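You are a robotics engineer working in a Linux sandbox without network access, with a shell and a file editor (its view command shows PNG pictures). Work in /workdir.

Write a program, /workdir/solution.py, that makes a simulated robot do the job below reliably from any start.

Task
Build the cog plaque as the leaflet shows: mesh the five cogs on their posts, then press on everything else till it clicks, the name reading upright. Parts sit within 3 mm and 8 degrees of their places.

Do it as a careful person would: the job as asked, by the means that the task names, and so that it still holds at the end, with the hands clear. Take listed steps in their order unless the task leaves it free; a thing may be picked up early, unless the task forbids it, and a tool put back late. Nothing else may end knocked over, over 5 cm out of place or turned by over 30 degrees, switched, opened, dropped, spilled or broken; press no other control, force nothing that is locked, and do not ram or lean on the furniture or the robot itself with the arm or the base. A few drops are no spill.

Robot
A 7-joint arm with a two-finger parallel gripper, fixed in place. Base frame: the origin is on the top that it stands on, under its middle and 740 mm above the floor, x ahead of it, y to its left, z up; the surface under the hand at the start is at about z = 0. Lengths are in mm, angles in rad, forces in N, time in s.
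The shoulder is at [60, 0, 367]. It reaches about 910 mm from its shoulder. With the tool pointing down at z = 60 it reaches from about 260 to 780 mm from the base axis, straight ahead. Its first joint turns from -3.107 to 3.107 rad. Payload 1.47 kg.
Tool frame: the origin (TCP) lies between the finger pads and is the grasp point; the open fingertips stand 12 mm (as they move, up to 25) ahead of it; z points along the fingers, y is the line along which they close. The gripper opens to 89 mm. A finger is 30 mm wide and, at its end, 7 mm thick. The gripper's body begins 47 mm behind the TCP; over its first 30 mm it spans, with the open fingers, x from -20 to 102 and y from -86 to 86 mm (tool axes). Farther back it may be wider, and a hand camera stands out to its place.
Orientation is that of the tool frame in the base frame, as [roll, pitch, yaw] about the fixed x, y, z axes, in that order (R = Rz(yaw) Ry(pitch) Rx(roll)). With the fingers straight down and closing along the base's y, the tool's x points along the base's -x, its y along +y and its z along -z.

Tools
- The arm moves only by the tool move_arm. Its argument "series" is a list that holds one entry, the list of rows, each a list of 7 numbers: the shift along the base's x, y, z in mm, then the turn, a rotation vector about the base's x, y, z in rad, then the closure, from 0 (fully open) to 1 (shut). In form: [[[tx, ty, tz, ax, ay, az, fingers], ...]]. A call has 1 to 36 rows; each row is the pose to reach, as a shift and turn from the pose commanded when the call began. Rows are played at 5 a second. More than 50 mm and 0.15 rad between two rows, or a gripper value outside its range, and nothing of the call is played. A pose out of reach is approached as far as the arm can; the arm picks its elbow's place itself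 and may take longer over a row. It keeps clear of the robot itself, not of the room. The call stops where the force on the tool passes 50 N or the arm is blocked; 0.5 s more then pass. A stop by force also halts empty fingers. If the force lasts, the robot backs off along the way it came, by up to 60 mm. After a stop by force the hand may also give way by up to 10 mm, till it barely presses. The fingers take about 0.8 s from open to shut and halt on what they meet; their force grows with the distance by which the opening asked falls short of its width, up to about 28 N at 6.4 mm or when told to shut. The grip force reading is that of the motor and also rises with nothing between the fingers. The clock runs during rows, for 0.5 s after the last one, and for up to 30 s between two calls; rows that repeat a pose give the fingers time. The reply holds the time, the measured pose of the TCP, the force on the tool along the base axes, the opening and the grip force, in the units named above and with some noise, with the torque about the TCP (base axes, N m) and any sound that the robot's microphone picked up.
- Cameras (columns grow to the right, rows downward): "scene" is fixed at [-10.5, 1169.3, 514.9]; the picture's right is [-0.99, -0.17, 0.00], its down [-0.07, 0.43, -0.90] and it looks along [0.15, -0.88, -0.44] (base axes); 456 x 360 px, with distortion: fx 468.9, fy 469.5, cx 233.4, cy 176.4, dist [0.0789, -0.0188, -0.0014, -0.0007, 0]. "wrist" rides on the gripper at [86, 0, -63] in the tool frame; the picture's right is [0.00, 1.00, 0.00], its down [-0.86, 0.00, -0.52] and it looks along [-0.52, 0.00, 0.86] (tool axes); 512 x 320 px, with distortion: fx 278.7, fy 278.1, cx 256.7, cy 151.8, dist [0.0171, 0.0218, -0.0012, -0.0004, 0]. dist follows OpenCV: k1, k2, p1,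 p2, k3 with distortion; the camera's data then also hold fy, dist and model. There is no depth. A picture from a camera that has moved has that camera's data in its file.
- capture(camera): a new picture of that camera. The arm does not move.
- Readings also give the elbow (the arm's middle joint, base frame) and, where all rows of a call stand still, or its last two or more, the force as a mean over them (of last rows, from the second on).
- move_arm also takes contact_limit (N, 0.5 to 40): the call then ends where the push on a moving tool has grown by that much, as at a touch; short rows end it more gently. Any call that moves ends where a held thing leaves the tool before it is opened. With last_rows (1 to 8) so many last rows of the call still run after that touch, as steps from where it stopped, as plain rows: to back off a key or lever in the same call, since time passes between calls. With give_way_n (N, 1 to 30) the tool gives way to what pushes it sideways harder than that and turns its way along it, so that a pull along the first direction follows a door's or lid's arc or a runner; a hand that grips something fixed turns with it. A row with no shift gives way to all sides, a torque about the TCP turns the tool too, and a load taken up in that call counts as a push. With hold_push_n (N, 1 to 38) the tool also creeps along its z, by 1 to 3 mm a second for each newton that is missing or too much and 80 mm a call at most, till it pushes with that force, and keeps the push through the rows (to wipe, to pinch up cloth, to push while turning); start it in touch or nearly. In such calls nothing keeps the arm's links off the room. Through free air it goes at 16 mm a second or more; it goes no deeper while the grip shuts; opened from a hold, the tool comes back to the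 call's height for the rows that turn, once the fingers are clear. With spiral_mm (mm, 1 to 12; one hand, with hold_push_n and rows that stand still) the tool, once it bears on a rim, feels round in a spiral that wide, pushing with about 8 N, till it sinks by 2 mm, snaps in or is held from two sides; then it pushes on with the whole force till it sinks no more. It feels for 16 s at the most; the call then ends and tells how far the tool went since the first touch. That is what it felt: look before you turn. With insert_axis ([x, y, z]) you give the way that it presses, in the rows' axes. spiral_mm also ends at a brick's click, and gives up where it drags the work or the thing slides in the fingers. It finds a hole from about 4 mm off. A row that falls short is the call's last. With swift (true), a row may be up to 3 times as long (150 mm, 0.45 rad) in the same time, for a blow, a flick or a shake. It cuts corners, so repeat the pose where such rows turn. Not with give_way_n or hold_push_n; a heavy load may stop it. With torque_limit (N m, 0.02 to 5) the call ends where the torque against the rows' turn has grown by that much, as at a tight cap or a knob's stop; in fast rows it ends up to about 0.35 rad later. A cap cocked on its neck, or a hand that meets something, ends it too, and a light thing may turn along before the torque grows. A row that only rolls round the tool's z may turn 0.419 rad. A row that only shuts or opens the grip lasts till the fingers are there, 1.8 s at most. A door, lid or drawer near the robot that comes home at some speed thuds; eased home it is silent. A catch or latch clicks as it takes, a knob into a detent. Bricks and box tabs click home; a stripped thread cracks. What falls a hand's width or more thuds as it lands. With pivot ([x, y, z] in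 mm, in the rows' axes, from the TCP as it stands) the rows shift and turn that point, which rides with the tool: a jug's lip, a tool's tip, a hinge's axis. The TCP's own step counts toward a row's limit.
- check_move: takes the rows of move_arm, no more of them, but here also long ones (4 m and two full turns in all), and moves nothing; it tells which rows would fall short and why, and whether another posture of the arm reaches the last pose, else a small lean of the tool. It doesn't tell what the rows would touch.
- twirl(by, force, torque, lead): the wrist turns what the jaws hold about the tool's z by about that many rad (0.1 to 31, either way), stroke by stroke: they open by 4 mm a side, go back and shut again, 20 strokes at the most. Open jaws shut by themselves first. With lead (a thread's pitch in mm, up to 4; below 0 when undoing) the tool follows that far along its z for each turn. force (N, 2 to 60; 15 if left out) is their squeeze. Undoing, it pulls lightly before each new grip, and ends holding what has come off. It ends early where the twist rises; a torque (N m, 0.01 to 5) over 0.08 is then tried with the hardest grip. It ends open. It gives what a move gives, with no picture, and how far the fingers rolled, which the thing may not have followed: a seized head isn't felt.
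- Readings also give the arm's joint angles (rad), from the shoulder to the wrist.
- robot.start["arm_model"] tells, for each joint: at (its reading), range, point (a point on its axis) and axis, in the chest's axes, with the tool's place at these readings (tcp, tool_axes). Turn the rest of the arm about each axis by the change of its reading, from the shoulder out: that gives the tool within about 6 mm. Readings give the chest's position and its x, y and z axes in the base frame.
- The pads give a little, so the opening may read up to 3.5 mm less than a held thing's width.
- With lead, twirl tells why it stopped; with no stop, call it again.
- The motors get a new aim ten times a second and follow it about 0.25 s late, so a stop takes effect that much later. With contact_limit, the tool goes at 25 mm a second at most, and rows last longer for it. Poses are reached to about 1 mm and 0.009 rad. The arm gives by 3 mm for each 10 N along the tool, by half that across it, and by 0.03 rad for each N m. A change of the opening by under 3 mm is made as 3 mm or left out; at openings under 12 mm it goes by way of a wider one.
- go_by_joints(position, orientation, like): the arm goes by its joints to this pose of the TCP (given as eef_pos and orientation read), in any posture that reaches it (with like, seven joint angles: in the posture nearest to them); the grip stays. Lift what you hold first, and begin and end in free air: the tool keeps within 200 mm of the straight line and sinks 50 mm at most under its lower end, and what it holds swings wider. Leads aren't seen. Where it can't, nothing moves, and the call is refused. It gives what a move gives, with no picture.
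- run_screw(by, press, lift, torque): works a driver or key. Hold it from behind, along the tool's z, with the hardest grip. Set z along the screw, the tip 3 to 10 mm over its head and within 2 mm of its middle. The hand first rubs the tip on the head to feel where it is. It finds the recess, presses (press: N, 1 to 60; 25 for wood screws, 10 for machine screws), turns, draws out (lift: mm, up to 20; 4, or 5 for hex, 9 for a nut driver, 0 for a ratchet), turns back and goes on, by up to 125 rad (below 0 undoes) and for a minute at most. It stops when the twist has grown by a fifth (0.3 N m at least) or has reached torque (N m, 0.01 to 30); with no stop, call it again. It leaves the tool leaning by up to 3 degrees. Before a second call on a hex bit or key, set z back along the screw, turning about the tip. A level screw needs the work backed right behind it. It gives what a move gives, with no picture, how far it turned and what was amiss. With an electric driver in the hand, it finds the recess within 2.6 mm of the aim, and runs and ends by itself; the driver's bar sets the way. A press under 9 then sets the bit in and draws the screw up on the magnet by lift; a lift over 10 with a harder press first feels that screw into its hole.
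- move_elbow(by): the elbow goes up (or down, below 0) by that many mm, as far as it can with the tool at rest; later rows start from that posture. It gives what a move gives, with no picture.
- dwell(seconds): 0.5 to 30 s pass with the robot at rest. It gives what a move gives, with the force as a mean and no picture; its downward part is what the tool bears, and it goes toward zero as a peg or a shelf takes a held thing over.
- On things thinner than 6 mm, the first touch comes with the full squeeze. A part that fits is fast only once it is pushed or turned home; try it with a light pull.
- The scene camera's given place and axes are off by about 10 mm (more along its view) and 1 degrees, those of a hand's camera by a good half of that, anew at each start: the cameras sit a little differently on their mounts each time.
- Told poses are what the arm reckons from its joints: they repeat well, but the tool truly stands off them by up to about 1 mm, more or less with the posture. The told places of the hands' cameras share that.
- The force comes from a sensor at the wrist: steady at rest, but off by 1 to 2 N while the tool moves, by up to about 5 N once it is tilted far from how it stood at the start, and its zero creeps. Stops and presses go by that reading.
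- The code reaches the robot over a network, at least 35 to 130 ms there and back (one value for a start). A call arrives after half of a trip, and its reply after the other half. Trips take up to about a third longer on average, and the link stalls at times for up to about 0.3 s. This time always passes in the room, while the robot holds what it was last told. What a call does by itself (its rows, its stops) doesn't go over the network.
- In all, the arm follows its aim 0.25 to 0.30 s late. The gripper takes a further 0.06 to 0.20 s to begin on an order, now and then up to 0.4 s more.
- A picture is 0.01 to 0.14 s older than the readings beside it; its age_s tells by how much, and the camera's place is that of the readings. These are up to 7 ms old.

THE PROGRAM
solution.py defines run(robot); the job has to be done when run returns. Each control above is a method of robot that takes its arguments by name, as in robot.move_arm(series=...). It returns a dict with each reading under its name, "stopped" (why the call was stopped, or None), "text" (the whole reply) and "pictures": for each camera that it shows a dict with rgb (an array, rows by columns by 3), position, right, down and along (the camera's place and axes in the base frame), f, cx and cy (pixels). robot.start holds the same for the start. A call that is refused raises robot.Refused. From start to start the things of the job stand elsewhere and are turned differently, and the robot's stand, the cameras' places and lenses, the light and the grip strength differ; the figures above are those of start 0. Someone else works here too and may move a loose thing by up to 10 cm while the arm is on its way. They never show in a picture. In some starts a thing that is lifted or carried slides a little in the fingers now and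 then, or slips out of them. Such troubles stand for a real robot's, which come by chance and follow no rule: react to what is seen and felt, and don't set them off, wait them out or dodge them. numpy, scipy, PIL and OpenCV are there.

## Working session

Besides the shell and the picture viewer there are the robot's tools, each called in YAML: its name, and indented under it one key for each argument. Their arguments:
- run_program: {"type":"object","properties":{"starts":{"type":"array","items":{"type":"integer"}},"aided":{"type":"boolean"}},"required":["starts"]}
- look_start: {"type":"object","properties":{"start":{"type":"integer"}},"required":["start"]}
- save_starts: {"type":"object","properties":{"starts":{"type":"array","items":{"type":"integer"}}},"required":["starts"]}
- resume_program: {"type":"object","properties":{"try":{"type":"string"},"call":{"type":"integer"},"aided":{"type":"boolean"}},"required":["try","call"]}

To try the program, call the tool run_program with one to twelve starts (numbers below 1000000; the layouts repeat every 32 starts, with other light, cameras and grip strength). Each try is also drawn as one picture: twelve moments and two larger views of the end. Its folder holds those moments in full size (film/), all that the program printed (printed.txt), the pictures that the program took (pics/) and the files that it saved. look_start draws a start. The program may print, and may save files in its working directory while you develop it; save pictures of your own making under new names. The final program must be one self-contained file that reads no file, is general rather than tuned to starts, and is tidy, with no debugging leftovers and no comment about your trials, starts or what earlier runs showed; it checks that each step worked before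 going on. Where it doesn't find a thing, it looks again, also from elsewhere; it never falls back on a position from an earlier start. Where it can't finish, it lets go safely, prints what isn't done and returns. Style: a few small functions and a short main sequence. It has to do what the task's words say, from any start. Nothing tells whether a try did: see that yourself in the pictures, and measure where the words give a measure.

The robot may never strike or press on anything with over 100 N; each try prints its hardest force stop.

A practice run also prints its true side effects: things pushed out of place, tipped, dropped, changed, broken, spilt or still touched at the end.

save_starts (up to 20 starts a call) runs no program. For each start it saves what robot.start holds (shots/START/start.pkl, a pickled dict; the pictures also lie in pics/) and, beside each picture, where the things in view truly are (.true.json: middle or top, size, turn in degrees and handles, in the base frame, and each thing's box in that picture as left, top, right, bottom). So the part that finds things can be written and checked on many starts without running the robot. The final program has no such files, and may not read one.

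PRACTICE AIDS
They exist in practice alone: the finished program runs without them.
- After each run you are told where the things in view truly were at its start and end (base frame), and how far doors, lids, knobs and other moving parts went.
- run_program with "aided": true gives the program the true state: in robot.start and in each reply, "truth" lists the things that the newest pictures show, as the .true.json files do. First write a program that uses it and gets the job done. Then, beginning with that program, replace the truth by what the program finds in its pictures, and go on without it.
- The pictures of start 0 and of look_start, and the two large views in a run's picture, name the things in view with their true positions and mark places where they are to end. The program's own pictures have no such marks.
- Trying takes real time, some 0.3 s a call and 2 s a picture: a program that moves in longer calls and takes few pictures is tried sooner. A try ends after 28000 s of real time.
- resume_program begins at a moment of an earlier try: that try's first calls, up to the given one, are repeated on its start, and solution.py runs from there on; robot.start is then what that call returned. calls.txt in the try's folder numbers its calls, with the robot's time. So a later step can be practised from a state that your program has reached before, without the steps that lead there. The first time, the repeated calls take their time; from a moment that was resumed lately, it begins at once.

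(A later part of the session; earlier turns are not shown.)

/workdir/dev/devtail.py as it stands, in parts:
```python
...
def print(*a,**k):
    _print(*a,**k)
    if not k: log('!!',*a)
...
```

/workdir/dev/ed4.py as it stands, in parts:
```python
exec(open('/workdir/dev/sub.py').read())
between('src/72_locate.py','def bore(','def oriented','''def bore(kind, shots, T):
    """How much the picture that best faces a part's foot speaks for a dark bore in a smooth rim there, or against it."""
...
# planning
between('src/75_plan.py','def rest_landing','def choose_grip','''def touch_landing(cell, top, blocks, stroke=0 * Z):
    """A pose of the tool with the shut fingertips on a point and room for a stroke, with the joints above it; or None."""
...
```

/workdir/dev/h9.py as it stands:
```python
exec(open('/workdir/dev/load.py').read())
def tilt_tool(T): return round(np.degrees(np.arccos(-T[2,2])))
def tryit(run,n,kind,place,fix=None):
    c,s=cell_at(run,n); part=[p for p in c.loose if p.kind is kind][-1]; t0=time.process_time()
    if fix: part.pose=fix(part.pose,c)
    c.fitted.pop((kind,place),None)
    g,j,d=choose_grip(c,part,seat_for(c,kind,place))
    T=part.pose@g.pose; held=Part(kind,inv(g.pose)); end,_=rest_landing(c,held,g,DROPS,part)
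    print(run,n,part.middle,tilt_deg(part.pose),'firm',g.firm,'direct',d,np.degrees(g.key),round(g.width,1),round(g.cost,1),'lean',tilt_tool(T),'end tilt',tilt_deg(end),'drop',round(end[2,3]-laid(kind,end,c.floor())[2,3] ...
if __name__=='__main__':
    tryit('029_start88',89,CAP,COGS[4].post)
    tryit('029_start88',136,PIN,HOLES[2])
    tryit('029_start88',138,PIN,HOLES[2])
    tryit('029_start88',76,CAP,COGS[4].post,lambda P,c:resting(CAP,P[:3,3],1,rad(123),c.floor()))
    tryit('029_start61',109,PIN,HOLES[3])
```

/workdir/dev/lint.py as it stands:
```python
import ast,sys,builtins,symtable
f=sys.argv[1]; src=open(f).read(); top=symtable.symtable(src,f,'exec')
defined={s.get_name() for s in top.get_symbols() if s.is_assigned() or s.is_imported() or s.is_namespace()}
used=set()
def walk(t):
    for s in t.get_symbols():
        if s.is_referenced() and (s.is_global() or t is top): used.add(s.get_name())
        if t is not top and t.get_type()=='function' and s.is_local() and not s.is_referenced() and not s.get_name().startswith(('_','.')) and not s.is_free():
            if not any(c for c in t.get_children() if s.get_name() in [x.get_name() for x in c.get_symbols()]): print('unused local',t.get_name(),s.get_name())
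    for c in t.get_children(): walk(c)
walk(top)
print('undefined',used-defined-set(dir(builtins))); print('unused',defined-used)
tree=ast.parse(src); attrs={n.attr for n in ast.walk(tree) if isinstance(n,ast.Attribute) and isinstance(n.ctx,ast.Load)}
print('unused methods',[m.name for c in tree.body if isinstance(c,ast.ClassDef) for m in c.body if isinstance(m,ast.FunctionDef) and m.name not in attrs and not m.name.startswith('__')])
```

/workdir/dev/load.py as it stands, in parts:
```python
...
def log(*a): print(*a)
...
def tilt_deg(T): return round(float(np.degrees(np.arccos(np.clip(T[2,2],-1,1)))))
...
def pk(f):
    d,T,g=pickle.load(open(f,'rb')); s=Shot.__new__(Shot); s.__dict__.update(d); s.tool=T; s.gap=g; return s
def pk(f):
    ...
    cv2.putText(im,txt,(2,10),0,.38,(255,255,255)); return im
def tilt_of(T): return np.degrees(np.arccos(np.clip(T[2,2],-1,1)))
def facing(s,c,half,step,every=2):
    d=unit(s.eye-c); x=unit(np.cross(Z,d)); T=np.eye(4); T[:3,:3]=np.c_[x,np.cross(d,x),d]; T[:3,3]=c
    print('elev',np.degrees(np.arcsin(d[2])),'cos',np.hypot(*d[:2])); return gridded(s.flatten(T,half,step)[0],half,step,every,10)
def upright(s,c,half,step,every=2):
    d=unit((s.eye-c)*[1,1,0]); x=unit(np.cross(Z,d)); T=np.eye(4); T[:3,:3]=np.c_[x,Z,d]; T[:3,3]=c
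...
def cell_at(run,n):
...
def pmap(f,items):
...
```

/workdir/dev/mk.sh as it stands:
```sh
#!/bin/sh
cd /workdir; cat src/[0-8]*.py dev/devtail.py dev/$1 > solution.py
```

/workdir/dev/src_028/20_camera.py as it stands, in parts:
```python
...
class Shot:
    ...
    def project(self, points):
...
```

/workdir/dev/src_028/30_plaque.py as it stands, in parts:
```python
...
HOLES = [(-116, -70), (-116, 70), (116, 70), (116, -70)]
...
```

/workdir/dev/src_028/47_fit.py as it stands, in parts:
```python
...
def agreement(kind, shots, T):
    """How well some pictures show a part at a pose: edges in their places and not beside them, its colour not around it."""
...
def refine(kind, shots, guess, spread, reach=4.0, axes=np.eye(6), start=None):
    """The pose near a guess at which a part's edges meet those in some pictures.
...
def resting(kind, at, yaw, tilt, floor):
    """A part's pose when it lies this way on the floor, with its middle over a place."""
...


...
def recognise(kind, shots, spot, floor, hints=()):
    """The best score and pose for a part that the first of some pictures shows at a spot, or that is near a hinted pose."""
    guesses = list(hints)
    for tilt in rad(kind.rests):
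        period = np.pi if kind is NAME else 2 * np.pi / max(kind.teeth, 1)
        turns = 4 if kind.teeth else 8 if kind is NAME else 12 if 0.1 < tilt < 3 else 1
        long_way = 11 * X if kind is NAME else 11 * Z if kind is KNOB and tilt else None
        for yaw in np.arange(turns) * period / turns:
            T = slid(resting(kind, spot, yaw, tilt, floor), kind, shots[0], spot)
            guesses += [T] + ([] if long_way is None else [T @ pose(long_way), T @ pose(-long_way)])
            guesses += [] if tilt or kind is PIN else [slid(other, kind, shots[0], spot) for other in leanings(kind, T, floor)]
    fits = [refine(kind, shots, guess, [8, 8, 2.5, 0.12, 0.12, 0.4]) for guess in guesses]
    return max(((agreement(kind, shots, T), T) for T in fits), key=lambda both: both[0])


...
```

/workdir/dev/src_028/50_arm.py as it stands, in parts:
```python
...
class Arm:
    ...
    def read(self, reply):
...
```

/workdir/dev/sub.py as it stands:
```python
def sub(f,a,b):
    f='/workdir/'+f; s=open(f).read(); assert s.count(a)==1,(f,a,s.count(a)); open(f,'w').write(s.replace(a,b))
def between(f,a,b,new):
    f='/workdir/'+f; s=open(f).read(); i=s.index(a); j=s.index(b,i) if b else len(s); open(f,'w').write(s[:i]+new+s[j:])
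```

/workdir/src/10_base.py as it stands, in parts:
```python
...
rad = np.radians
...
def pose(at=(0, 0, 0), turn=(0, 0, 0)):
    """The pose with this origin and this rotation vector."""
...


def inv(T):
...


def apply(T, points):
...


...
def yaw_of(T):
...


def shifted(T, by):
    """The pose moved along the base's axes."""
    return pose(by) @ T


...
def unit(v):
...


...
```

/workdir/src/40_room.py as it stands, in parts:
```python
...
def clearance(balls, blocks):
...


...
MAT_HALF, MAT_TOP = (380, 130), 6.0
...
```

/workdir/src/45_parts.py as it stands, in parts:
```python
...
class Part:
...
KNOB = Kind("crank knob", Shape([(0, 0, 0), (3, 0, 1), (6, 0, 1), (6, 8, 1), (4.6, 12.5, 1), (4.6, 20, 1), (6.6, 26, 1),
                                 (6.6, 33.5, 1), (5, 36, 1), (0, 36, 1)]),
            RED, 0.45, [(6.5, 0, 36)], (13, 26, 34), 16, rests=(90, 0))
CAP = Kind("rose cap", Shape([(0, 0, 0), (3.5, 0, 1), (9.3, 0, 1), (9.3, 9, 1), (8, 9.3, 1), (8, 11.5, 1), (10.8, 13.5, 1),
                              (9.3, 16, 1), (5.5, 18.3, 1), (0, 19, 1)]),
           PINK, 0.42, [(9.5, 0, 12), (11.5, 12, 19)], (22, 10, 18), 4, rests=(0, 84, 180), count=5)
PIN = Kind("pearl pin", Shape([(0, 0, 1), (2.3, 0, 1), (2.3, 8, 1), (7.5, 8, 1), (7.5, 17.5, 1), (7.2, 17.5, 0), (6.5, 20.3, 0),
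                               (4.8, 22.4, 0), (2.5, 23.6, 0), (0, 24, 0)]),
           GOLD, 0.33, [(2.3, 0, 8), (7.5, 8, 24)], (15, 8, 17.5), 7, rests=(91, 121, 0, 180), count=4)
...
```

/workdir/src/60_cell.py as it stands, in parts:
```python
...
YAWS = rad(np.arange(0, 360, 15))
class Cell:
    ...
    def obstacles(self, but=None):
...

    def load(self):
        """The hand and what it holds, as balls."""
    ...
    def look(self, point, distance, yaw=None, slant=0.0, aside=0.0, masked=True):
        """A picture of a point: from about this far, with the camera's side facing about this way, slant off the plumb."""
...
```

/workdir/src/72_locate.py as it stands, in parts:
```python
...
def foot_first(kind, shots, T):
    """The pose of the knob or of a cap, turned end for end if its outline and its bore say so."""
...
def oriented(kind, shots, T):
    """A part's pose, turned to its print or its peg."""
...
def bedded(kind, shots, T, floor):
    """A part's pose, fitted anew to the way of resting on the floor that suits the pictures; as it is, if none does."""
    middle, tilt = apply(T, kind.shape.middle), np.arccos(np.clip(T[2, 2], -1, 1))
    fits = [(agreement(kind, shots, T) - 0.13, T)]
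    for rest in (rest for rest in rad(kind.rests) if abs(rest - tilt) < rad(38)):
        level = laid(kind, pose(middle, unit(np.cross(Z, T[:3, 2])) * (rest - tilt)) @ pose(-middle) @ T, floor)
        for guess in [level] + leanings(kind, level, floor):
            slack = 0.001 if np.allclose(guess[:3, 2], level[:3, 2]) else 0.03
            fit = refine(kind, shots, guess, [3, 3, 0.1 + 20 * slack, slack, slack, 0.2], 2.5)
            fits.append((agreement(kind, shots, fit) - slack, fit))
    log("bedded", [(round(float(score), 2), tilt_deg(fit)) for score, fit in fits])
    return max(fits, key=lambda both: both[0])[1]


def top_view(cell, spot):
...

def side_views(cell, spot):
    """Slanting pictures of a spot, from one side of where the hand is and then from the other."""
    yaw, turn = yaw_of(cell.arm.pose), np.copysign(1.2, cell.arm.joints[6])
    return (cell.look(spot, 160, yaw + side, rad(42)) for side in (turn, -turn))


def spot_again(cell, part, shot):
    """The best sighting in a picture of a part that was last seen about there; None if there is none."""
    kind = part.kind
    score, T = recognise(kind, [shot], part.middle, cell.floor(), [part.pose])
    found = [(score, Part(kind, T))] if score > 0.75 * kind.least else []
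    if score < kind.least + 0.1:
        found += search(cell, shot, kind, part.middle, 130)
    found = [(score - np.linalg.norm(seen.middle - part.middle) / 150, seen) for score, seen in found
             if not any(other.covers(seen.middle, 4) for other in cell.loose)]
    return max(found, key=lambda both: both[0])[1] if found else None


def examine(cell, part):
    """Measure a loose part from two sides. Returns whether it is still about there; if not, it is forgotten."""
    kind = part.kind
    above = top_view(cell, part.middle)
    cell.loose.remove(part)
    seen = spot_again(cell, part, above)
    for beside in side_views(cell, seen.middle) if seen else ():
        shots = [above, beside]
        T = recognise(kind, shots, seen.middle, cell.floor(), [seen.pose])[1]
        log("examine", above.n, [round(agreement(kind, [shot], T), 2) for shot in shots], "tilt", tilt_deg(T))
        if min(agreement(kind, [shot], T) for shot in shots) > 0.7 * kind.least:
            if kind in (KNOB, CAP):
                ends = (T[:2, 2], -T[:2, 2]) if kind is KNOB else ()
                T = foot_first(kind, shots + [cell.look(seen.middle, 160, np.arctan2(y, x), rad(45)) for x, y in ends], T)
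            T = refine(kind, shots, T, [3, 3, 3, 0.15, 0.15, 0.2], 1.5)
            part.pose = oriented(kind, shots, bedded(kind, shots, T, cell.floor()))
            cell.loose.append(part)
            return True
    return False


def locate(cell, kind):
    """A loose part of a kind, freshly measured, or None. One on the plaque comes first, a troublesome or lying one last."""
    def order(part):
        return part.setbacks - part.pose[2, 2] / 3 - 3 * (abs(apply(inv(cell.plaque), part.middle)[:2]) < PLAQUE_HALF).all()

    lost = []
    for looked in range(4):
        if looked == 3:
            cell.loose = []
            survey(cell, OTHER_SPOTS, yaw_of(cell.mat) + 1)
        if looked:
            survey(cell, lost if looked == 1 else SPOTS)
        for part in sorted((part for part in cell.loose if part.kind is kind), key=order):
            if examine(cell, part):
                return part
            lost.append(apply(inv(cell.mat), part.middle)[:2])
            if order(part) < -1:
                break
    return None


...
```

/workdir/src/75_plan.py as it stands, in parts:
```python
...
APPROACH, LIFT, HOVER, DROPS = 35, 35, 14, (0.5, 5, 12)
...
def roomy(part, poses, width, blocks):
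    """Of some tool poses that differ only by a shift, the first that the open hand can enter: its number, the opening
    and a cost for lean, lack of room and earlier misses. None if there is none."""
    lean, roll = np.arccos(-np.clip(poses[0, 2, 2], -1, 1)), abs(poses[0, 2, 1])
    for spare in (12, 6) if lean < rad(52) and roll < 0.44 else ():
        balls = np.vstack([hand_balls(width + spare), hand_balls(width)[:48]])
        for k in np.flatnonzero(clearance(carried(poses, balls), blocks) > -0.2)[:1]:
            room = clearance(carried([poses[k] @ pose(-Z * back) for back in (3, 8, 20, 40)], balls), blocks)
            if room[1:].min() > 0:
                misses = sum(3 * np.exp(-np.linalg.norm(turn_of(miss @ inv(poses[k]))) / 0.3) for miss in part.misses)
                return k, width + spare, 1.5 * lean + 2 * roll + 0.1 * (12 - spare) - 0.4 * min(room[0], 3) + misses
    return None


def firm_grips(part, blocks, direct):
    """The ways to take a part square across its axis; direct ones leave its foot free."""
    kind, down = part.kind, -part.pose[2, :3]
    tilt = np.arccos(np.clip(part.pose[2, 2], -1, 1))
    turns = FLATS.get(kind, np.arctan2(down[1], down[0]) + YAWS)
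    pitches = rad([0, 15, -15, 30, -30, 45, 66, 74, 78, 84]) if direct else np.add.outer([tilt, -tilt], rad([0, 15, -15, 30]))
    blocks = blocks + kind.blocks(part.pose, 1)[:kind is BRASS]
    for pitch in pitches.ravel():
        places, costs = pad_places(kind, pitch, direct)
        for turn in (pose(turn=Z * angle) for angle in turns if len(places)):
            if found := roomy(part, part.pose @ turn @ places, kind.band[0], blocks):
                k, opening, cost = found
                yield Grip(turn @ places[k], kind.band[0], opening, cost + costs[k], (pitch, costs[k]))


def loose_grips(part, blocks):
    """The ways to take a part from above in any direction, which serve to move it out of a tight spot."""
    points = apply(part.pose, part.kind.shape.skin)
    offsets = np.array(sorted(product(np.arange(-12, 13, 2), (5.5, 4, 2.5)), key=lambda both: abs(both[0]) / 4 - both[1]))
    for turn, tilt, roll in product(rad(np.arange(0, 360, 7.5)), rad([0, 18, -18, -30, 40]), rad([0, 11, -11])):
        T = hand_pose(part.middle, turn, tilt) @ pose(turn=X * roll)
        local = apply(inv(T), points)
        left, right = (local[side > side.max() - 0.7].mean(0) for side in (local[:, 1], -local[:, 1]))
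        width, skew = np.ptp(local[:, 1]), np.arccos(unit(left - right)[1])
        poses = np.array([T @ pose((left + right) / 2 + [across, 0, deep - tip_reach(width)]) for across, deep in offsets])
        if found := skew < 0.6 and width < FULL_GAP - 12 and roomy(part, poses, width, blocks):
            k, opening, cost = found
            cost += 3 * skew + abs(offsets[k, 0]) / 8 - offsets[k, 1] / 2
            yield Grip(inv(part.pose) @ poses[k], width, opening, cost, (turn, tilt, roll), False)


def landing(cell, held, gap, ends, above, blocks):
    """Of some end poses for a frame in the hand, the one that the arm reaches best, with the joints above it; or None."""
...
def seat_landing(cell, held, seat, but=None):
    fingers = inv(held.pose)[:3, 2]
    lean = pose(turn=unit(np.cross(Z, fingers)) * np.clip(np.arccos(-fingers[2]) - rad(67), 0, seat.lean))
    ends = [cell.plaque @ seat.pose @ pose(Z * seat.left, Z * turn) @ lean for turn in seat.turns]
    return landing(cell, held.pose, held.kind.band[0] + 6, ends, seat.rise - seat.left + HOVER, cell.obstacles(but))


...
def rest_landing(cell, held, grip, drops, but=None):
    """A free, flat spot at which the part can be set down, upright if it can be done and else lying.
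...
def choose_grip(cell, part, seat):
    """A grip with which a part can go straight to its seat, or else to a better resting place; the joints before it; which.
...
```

View /workdir/pics/a.png

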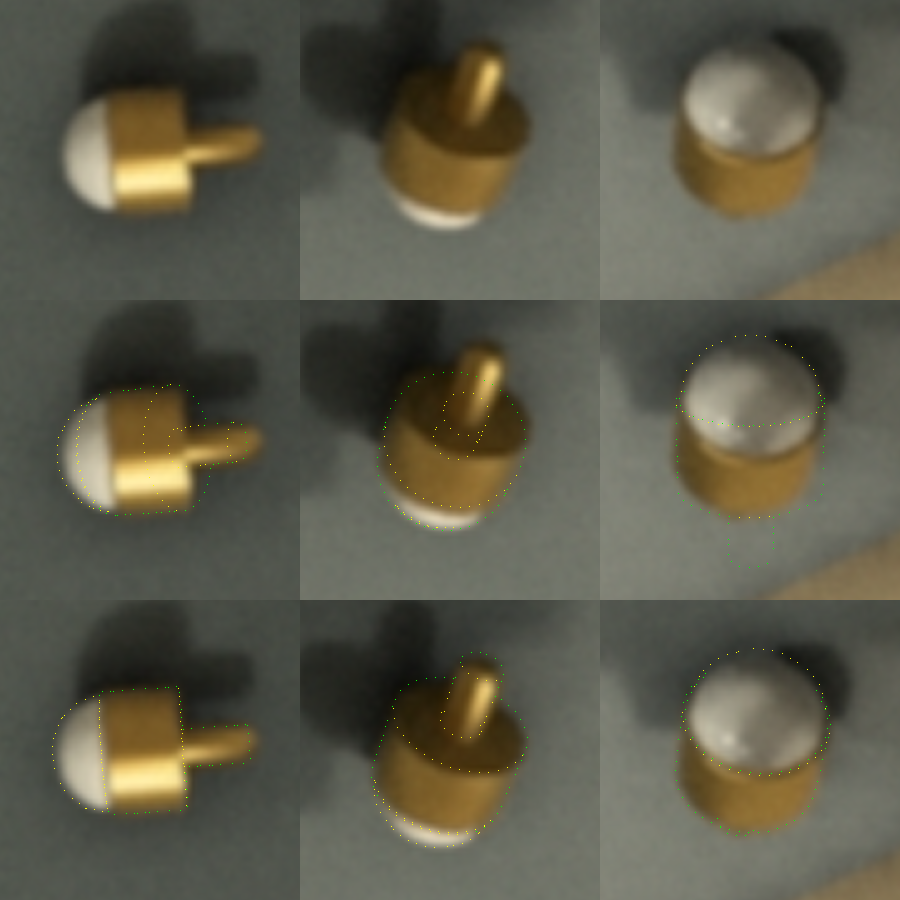

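```bash
cd /workdir; cat > dev/i2.py <<'E'
exec(open('/workdir/dev/load.py').read())
import re
cases=[]
for f in sorted(glob.glob('/workdir/runs/0[23]*/log.txt')):
    run=f.split('/')[3]
    if int(run[:3]) not in (25,28,29,31): continue
    L=open(f).read().split('\n'); cur=None; cnt=0
    for i,l in enumerate(L):
        if l.startswith('=='): cur=' '.join(l.split()[1:3])
        if l.startswith('examine') and cur=='pearl pin' and L[i+1].startswith('bedded') and not L[i-1].startswith('examine'):
            cnt+=1
            if cnt<=7: cases.append((run,int(l.split()[1])))
print(len(cases))
def one(case):
    run,n=case
    try:
        shots=[pk(f'/workdir/runs/{run}/p{k:03d}.pk') for k in (n,n+1)]; c,_=cell_at(run,n+1)
    except Exception as e: return None
    kind=PIN; ts=[t for t in shots[0].truth if 'pearl' in t['name']]
    if not ts: return None
    t=min(ts,key=lambda t:np.linalg.norm(shots[1].project(np.array(t['centre']))-[256,130])+np.linalg.norm(shots[0].project(np.array(t['centre']))-[256,130]))
    floor=c.floor(); spot=np.array(t['centre']); out=[]
    for tilt in rad(kind.rests):
        turns=12 if 0.1<tilt<3 else 1
        for yaw in np.arange(turns)*2*np.pi/turns:
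            T=refine(kind,shots,resting(kind,spot,yaw,tilt,floor),[8,8,2.5,.12,.12,.4]); out.append(([agreement(kind,[s],T) for s in shots],T))
    return case,t,out
R=[r for r in pmap(one,cases) if r]; pickle.dump(R,open('/workdir/dev/pins.pk','wb'))
E
time timeout 570 python3 dev/i2.py
```

```text
299
real	1m55.739s
user	3m36.923s
sys	0m0.406s
```

```bash
cd /workdir; cat > dev/i3.py <<'E'
exec(open('/workdir/dev/load.py').read())
R=pickle.load(open('/workdir/dev/pins.pk','rb')); print(len(R))
for pen in (0,0.03,0.05,0.08):
    bad=[];marg=[]
    for case,t,out in R:
        sc=[np.mean(a)-pen*min(1,min(abs(tilt_deg(T)-np.array(PIN.rests)))/12) for a,T in out]
        T=out[int(np.argmax(sc))][1]
        ok=[abs(tilt_deg(U)-t['tilt'])<16 and U[:3,2]@T[:3,2]>0.8 for a,U in out]
        if abs(tilt_deg(T)-t['tilt'])>16: bad.append((case,t['tilt'],tilt_deg(T)))
        elif not all(ok): marg.append(max(sc)-max(s for s,o in zip(sc,ok) if not o))
    print(pen,len(bad),bad[:8],np.sort(marg)[:12])
E
python3 dev/i3.py
```

```text
299
0 4 [(('029_start63', 98), 91, 140), (('031_start100', 90), 91, 138), (('031_start100', 106), 91, 138), (('031_start100', 109), 91, 137)] [0.   0.   0.01 0.01 0.02 0.02 0.02 0.02 0.02 0.02 0.03 0.03]
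0.03 1 [(('029_start63', 98), 91, 140)] [0.01 0.01 0.02 0.02 0.03 0.03 0.03 0.04 0.04 0.04 0.04 0.04]
0.05 1 [(('029_start63', 98), 91, 140)] [0.01 0.02 0.03 0.03 0.04 0.04 0.04 0.05 0.05 0.05 0.06 0.06]
0.08 0 [] [0.   0.01 0.01 0.02 0.05 0.06 0.06 0.07 0.07 0.07 0.07 0.07]
```

```bash
cd /workdir; python3 - <<'E'
exec(open('dev/sub.py').read())
sub('src/10_base.py','''def shifted(T, by):''','''def tilt_of(T):
    return np.arccos(np.clip(T[2, 2], -1, 1))


def shifted(T, by):''')
sub('src/47_fit.py','''    return max(((agreement(kind, shots, T), T) for T in fits), key=lambda both: both[0])
''','''    T = max(fits, key=lambda T: agreement(kind, shots, T) - 0.3 * min(0.22, *abs(rad(kind.rests) - tilt_of(T))))
    return agreement(kind, shots, T), T
''')
between('src/72_locate.py',"def side_views(","def spot_again(",'''def side_views(cell, spot, swing=1.2):
    """Slanting pictures of a spot, from one side of where the hand is and then from the other."""
    yaw, turn = yaw_of(cell.arm.pose), np.copysign(swing, cell.arm.joints[6])
    return (cell.look(spot, 160, yaw + side, rad(42)) for side in (turn, -turn))


''')
between('src/72_locate.py',"def examine(","def locate(",'''def examine(cell, part):
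    """Measure a loose part from three sides, other ones after a setback. If it is not about there, forget it and return False."""
    kind, shots = part.kind, [top_view(cell, part.middle)]
    cell.loose.remove(part)
    seen = spot_again(cell, part, shots[0])
    if seen is None:
        return False
    shots += side_views(cell, seen.middle, (1.2, 0.6, 2.0)[max(part.setbacks, 0) % 3])
    T = recognise(kind, shots, seen.middle, cell.floor(), [seen.pose])[1]
    log("examine", shots[0].n, np.array([agreement(kind, [shot], T) * 100 for shot in shots]).astype(int), "tilt", tilt_deg(T))
    shots = [shot for shot in shots if agreement(kind, [shot], T) > 0.7 * kind.least]
    if len(shots) < 2:
        return False
    if kind in (KNOB, CAP):
        ends = (T[:2, 2], -T[:2, 2]) if kind is KNOB else ()
        T = foot_first(kind, shots + [cell.look(seen.middle, 160, np.arctan2(y, x), rad(45)) for x, y in ends], T)
    T = refine(kind, shots, T, [3, 3, 3, 0.15, 0.15, 0.2], 1.5)
    part.pose = oriented(kind, shots, bedded(kind, shots, T, cell.floor()))
    cell.loose.append(part)
    return True


''')
sub('src/72_locate.py',"apply(T, kind.shape.middle), np.arccos(np.clip(T[2, 2], -1, 1))","apply(T, kind.shape.middle), tilt_of(T)")
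sub('src/75_plan.py','''    kind, down = part.kind, -part.pose[2, :3]
    tilt = np.arccos(np.clip(part.pose[2, 2], -1, 1))
''','''    kind, down, tilt = part.kind, -part.pose[2, :3], tilt_of(part.pose)
''')
E
grep -n "rest_landing" src/*.py; sed -n '/^def rest_landing/,/^def choose_grip/p' src/75_plan.py; grep -n "def tilt_of" dev/load.py
```

```text
src/75_plan.py:121:def rest_landing(cell, held, grip, drops, but=None):
src/75_plan.py:163:                lands[key] = seat_landing(cell, held, seat, part) if direct else rest_landing(cell, held, grip, [drop], part)
src/80_act.py:93:    found = rest_landing(cell, cell.held, cell.grip, (*DROPS, 16))
def rest_landing(cell, held, grip, drops, but=None):
    """A free, flat spot at which the part can be set down, upright if it can be done and else lying.

    drops tells from what heights it may be let go, where the fingers would meet the mat first.
    """
    kind, blocks, fingers = held.kind, cell.obstacles(but), inv(held.pose)[:3, :3] @ [-0.15, 0, 1]
    spots = apply(cell.mat, [[x, y, MAT_TOP] for x in (-300, -260, -220, -190, 190, 220, 260) for y in range(-80, 81, 40)])
    room = clearance(np.c_[spots + Z * 10, np.full(len(spots), kind.shape.size + 15)][:, None], blocks[2:])
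    order = np.argsort(abs(np.hypot(spots[:, 0] - 60, spots[:, 1]) - 470) / 20 - room)
    stands, lies = kind is not PIN and (grip.firm or fingers[2] < -0.7), max(kind.rests) > 0
    for drop, tilt in product(drops, rad([0] * bool(stands) + [90, 118] * lies)):
        for spot in [spots[k] for k in order[:4] if room[k] > 0]:
            if tilt:
                outward, roll = np.arctan2(spot[1], spot[0] - 60), pose(turn=-Z * np.arctan2(fingers[1], fingers[0]))
                ends = [resting(kind, spot, outward + turn, tilt, blocks[:2]) @ roll for turn in rad(np.arange(-75, 76, 25))]
            else:
                ends = [pose(spot, Z * turn) for turn in YAWS]
            if found := landing(cell, held.pose, grip.width + 6, [shifted(end, Z * drop) for end in ends], 30, blocks):
                return found
    return None


def choose_grip(cell, part, seat):
49:def tilt_of(T): return np.degrees(np.arccos(np.clip(T[2,2],-1,1)))
```

```bash
cd /workdir; python3 - <<'E'
exec(open('dev/sub.py').read())
between('src/75_plan.py',"def rest_landing(","def choose_grip(",'''def rest_landing(cell, part, grip, drops):
    """A free, flat spot at which a part can be set down: upright if it can be done, else lying, or at least tipped off its head.

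    drops tells from what heights it may be let go, where the fingers would meet the mat first.
    """
    kind, blocks, fingers = part.kind, cell.obstacles(but=part), grip.pose[:3, :3] @ [-0.15, 0, 1]
    spots = apply(cell.mat, [[x, y, MAT_TOP] for x in (-300, -260, -220, -190, 190, 220, 260) for y in range(-80, 81, 40)])
    room = clearance(np.c_[spots + Z * 10, np.full(len(spots), kind.shape.size + 15)][:, None], blocks[2:])
    order = np.argsort(abs(np.hypot(spots[:, 0] - 60, spots[:, 1]) - 470) / 20 - room)
    stands, lies = kind is not PIN and (grip.firm or fingers[2] < -0.7), max(kind.rests) > 0
    tilts = [tilt for tilt, possible in ((0, stands), (90, lies), (118, tilt_of(part.pose) > rad(140))) if possible]
    for drop, tilt in product(drops, rad(tilts)):
        for spot in [spots[k] for k in order[:4] if room[k] > 0]:
            if tilt:
                outward, roll = np.arctan2(spot[1], spot[0] - 60), pose(turn=-Z * np.arctan2(fingers[1], fingers[0]))
                ends = [resting(kind, spot, outward + turn, tilt, blocks[:2]) @ roll for turn in rad(np.arange(-75, 76, 25))]
            else:
                ends = [pose(spot, Z * turn) for turn in YAWS]
            if found := landing(cell, inv(grip.pose), grip.width + 6, [shifted(end, Z * drop) for end in ends], 30, blocks):
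                return found
    return None


''')
sub('src/75_plan.py',"rest_landing(cell, held, grip, [drop], part)","rest_landing(cell, part, grip, [drop])")
sub('src/80_act.py',"rest_landing(cell, cell.held, cell.grip, (*DROPS, 16))","rest_landing(cell, Part(cell.held.kind, arm.pose @ cell.held.pose), cell.grip, (*DROPS, 16))")
sub('dev/load.py',"def tilt_of(T): return np.degrees(np.arccos(np.clip(T[2,2],-1,1)))\n","")
sub('dev/h9.py',"rest_landing(c,held,g,DROPS,part)","rest_landing(c,part,g,DROPS)")
sub('dev/h9.py',"    tryit('029_start88',89,","    tryit('031_start107',90,PIN,HOLES[1]); tryit('031_start107',94,PIN,HOLES[1])\n    tryit('029_start88',89,")
E
timeout 500 python3 dev/h9.py; python3 dev/fin.py 031
```

```text
/workdir/dev/h9.py:2: RuntimeWarning: invalid value encountered in arccos
  def tilt_tool(T): return round(np.degrees(np.arccos(-T[2,2])))
Traceback (most recent call last):
  File "/workdir/dev/h9.py", line 11, in <module>
    tryit('031_start107',90,PIN,HOLES[1]); tryit('031_start107',94,PIN,HOLES[1])
    ~~~~~^^^^^^^^^^^^^^^^^^^^^^^^^^^^^^^^
  File "/workdir/dev/h9.py", line 9, in tryit
    print(run,n,part.middle,tilt_deg(part.pose),'firm',g.firm,'direct',d,np.degrees(g.key),round(g.width,1),round(g.cost,1),'lean',tilt_tool(T),'end tilt',tilt_deg(end),'drop',round(end[2,3]-laid(kind,end,c.floor())[2,3],1),'lean',tilt_tool(end@g.pose),'roll',(end@g.pose)[2,1].round(2),f'{time.process_time()-t0:.1f}s')
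                                                                                                                                   ~~~~~~~~~^^^
  File "/workdir/dev/h9.py", line 2, in tilt_tool
    def tilt_tool(T): return round(np.degrees(np.arccos(-T[2,2])))
                             ~~~~~^^^^^^^^^^^^^^^^^^^^^^^^^^^^^^^^
ValueError: cannot convert float NaN to integer
```

View /workdir/pics/fin.png

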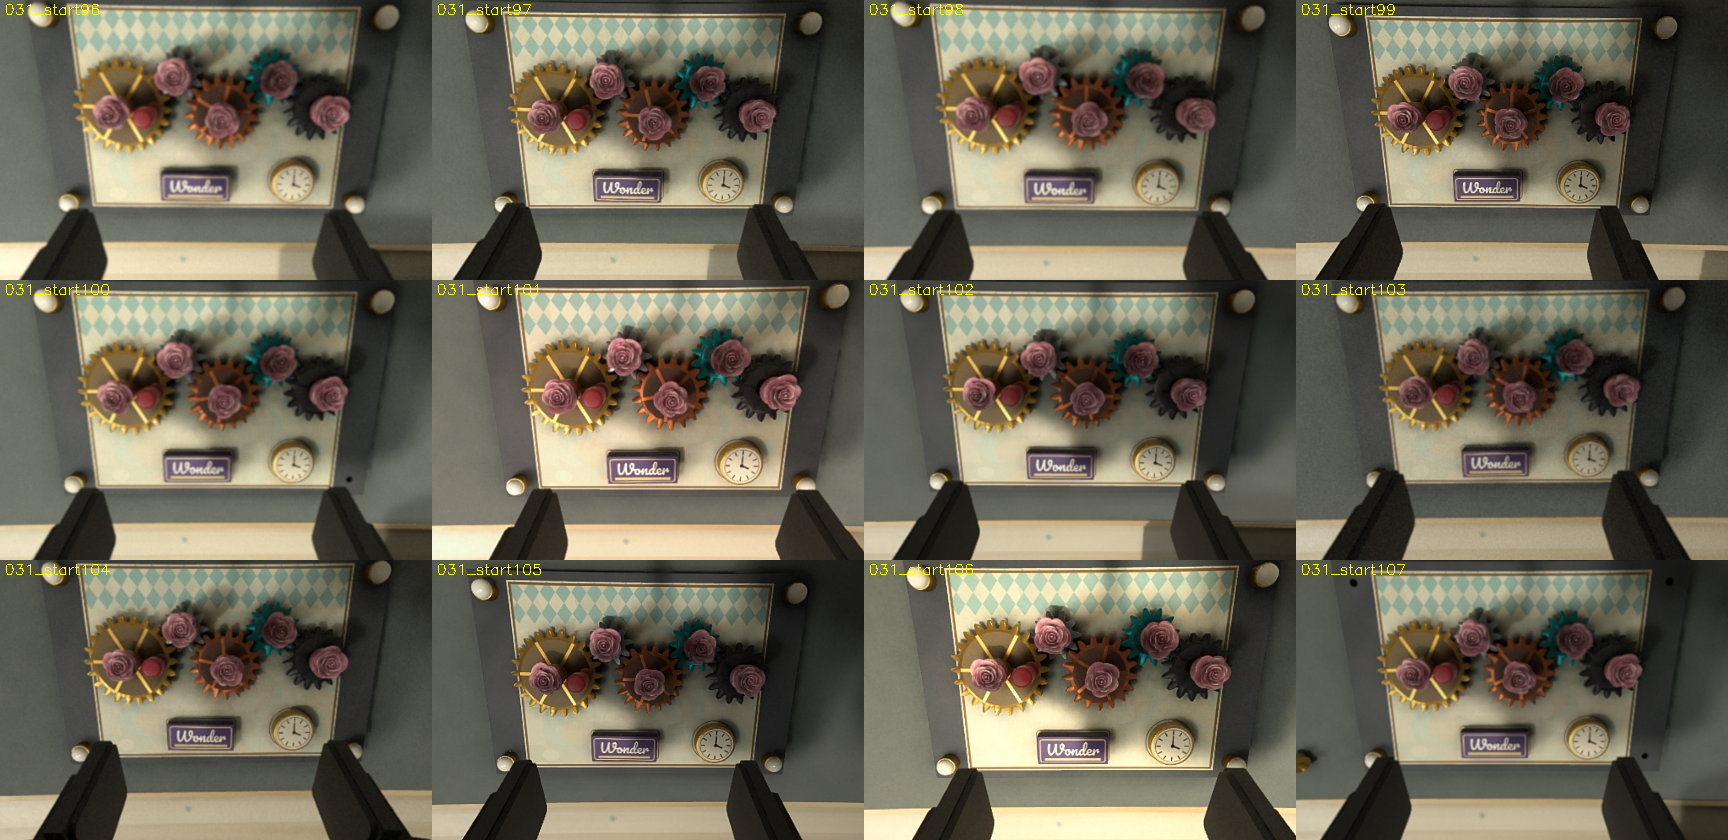

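```bash
cd /workdir; grep -n arccos src/*.py | cut -c1-170; python3 - <<'E'
exec(open('dev/sub.py').read())
sub('src/75_plan.py',"np.clip(np.arccos(-fingers[2]) - rad(67), 0, seat.lean)","np.clip(rad(113) - tilt_of(held.pose), 0, seat.lean)")
sub('src/75_plan.py',"np.arccos(-np.clip(poses[0, 2, 2], -1, 1)), abs","np.pi - tilt_of(poses[0]), abs")
sub('src/75_plan.py',"np.arccos(unit(left - right)[1])","np.arccos(min(unit(left - right)[1], 1))")
sub('dev/h9.py',"np.degrees(np.arccos(-T[2,2]))","180-np.degrees(tilt_of(T))")
E
timeout 500 python3 dev/h9.py
```

```text
src/10_base.py:55:    return np.arccos(np.clip(T[2, 2], -1, 1))
src/75_plan.py:46:    lean, roll = np.arccos(-np.clip(poses[0, 2, 2], -1, 1)), abs(poses[0, 2, 1])
src/75_plan.py:79:        width, skew = np.ptp(local[:, 1]), np.arccos(unit(left - right)[1])
src/75_plan.py:106:    lean = pose(turn=unit(np.cross(Z, fingers)) * np.clip(np.arccos(-fingers[2]) - rad(67), 0, seat.lean))
031_start107 90 [349.38 -52.69  13.6 ] 91 firm True direct False [ -91.   -193.32] 15 -4.2 lean 0 end tilt 90 drop 0.5 lean 1 roll 0.0 0.7s
031_start107 94 [198.58 516.3   15.82] 121 firm True direct False [ -91.   -229.73] 15 -4.3 lean 30 end tilt 90 drop 0.5 lean 1 roll 0.0 1.1s
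029_start88 89 [674.2  256.13  15.5 ] 180 firm True direct False [-179.99 -195.01] 22 -4.6 lean 0 end tilt 118 drop 12.0 lean 62 roll 0.0 45.2s
029_start88 136 [582.62 -26.09   8.82] 176 firm True direct False [-176.24 -139.47] 15 -3.4 lean 7 end tilt 118 drop 0.5 lean 66 roll 0.0 4.9s
029_start88 138 [ 535.6 -167.1    7.7] 91 firm False direct False [ 45.   0. -11.] 21.3 1.7 lean 11 end tilt 90 drop 0.5 lean 10 roll 0.17 14.3s
029_start88 76 [679.85 257.16  17.47] 123 firm True direct False [ 138.   -227.13] 22 -4.8 lean 15 end tilt 90 drop 0.5 lean 48 roll 0.0 1.1s
029_start61 109 [275.06 180.78  29.55] 157 firm True direct False [187.05 -84.08] 15 -0.2 lean 24 end tilt 118 drop 0.5 lean 69 roll 0.0 17.4s
```

```bash
cd /workdir; sh dev/mk.sh none.py; python3 -m py_compile solution.py; python3 dev/lint.py solution.py | grep -v "unused local"; rm -rf dev/src_032; cp -r src dev/src_032
```

```text
undefined set()
unused {'keep', 'run'}
unused methods []
```

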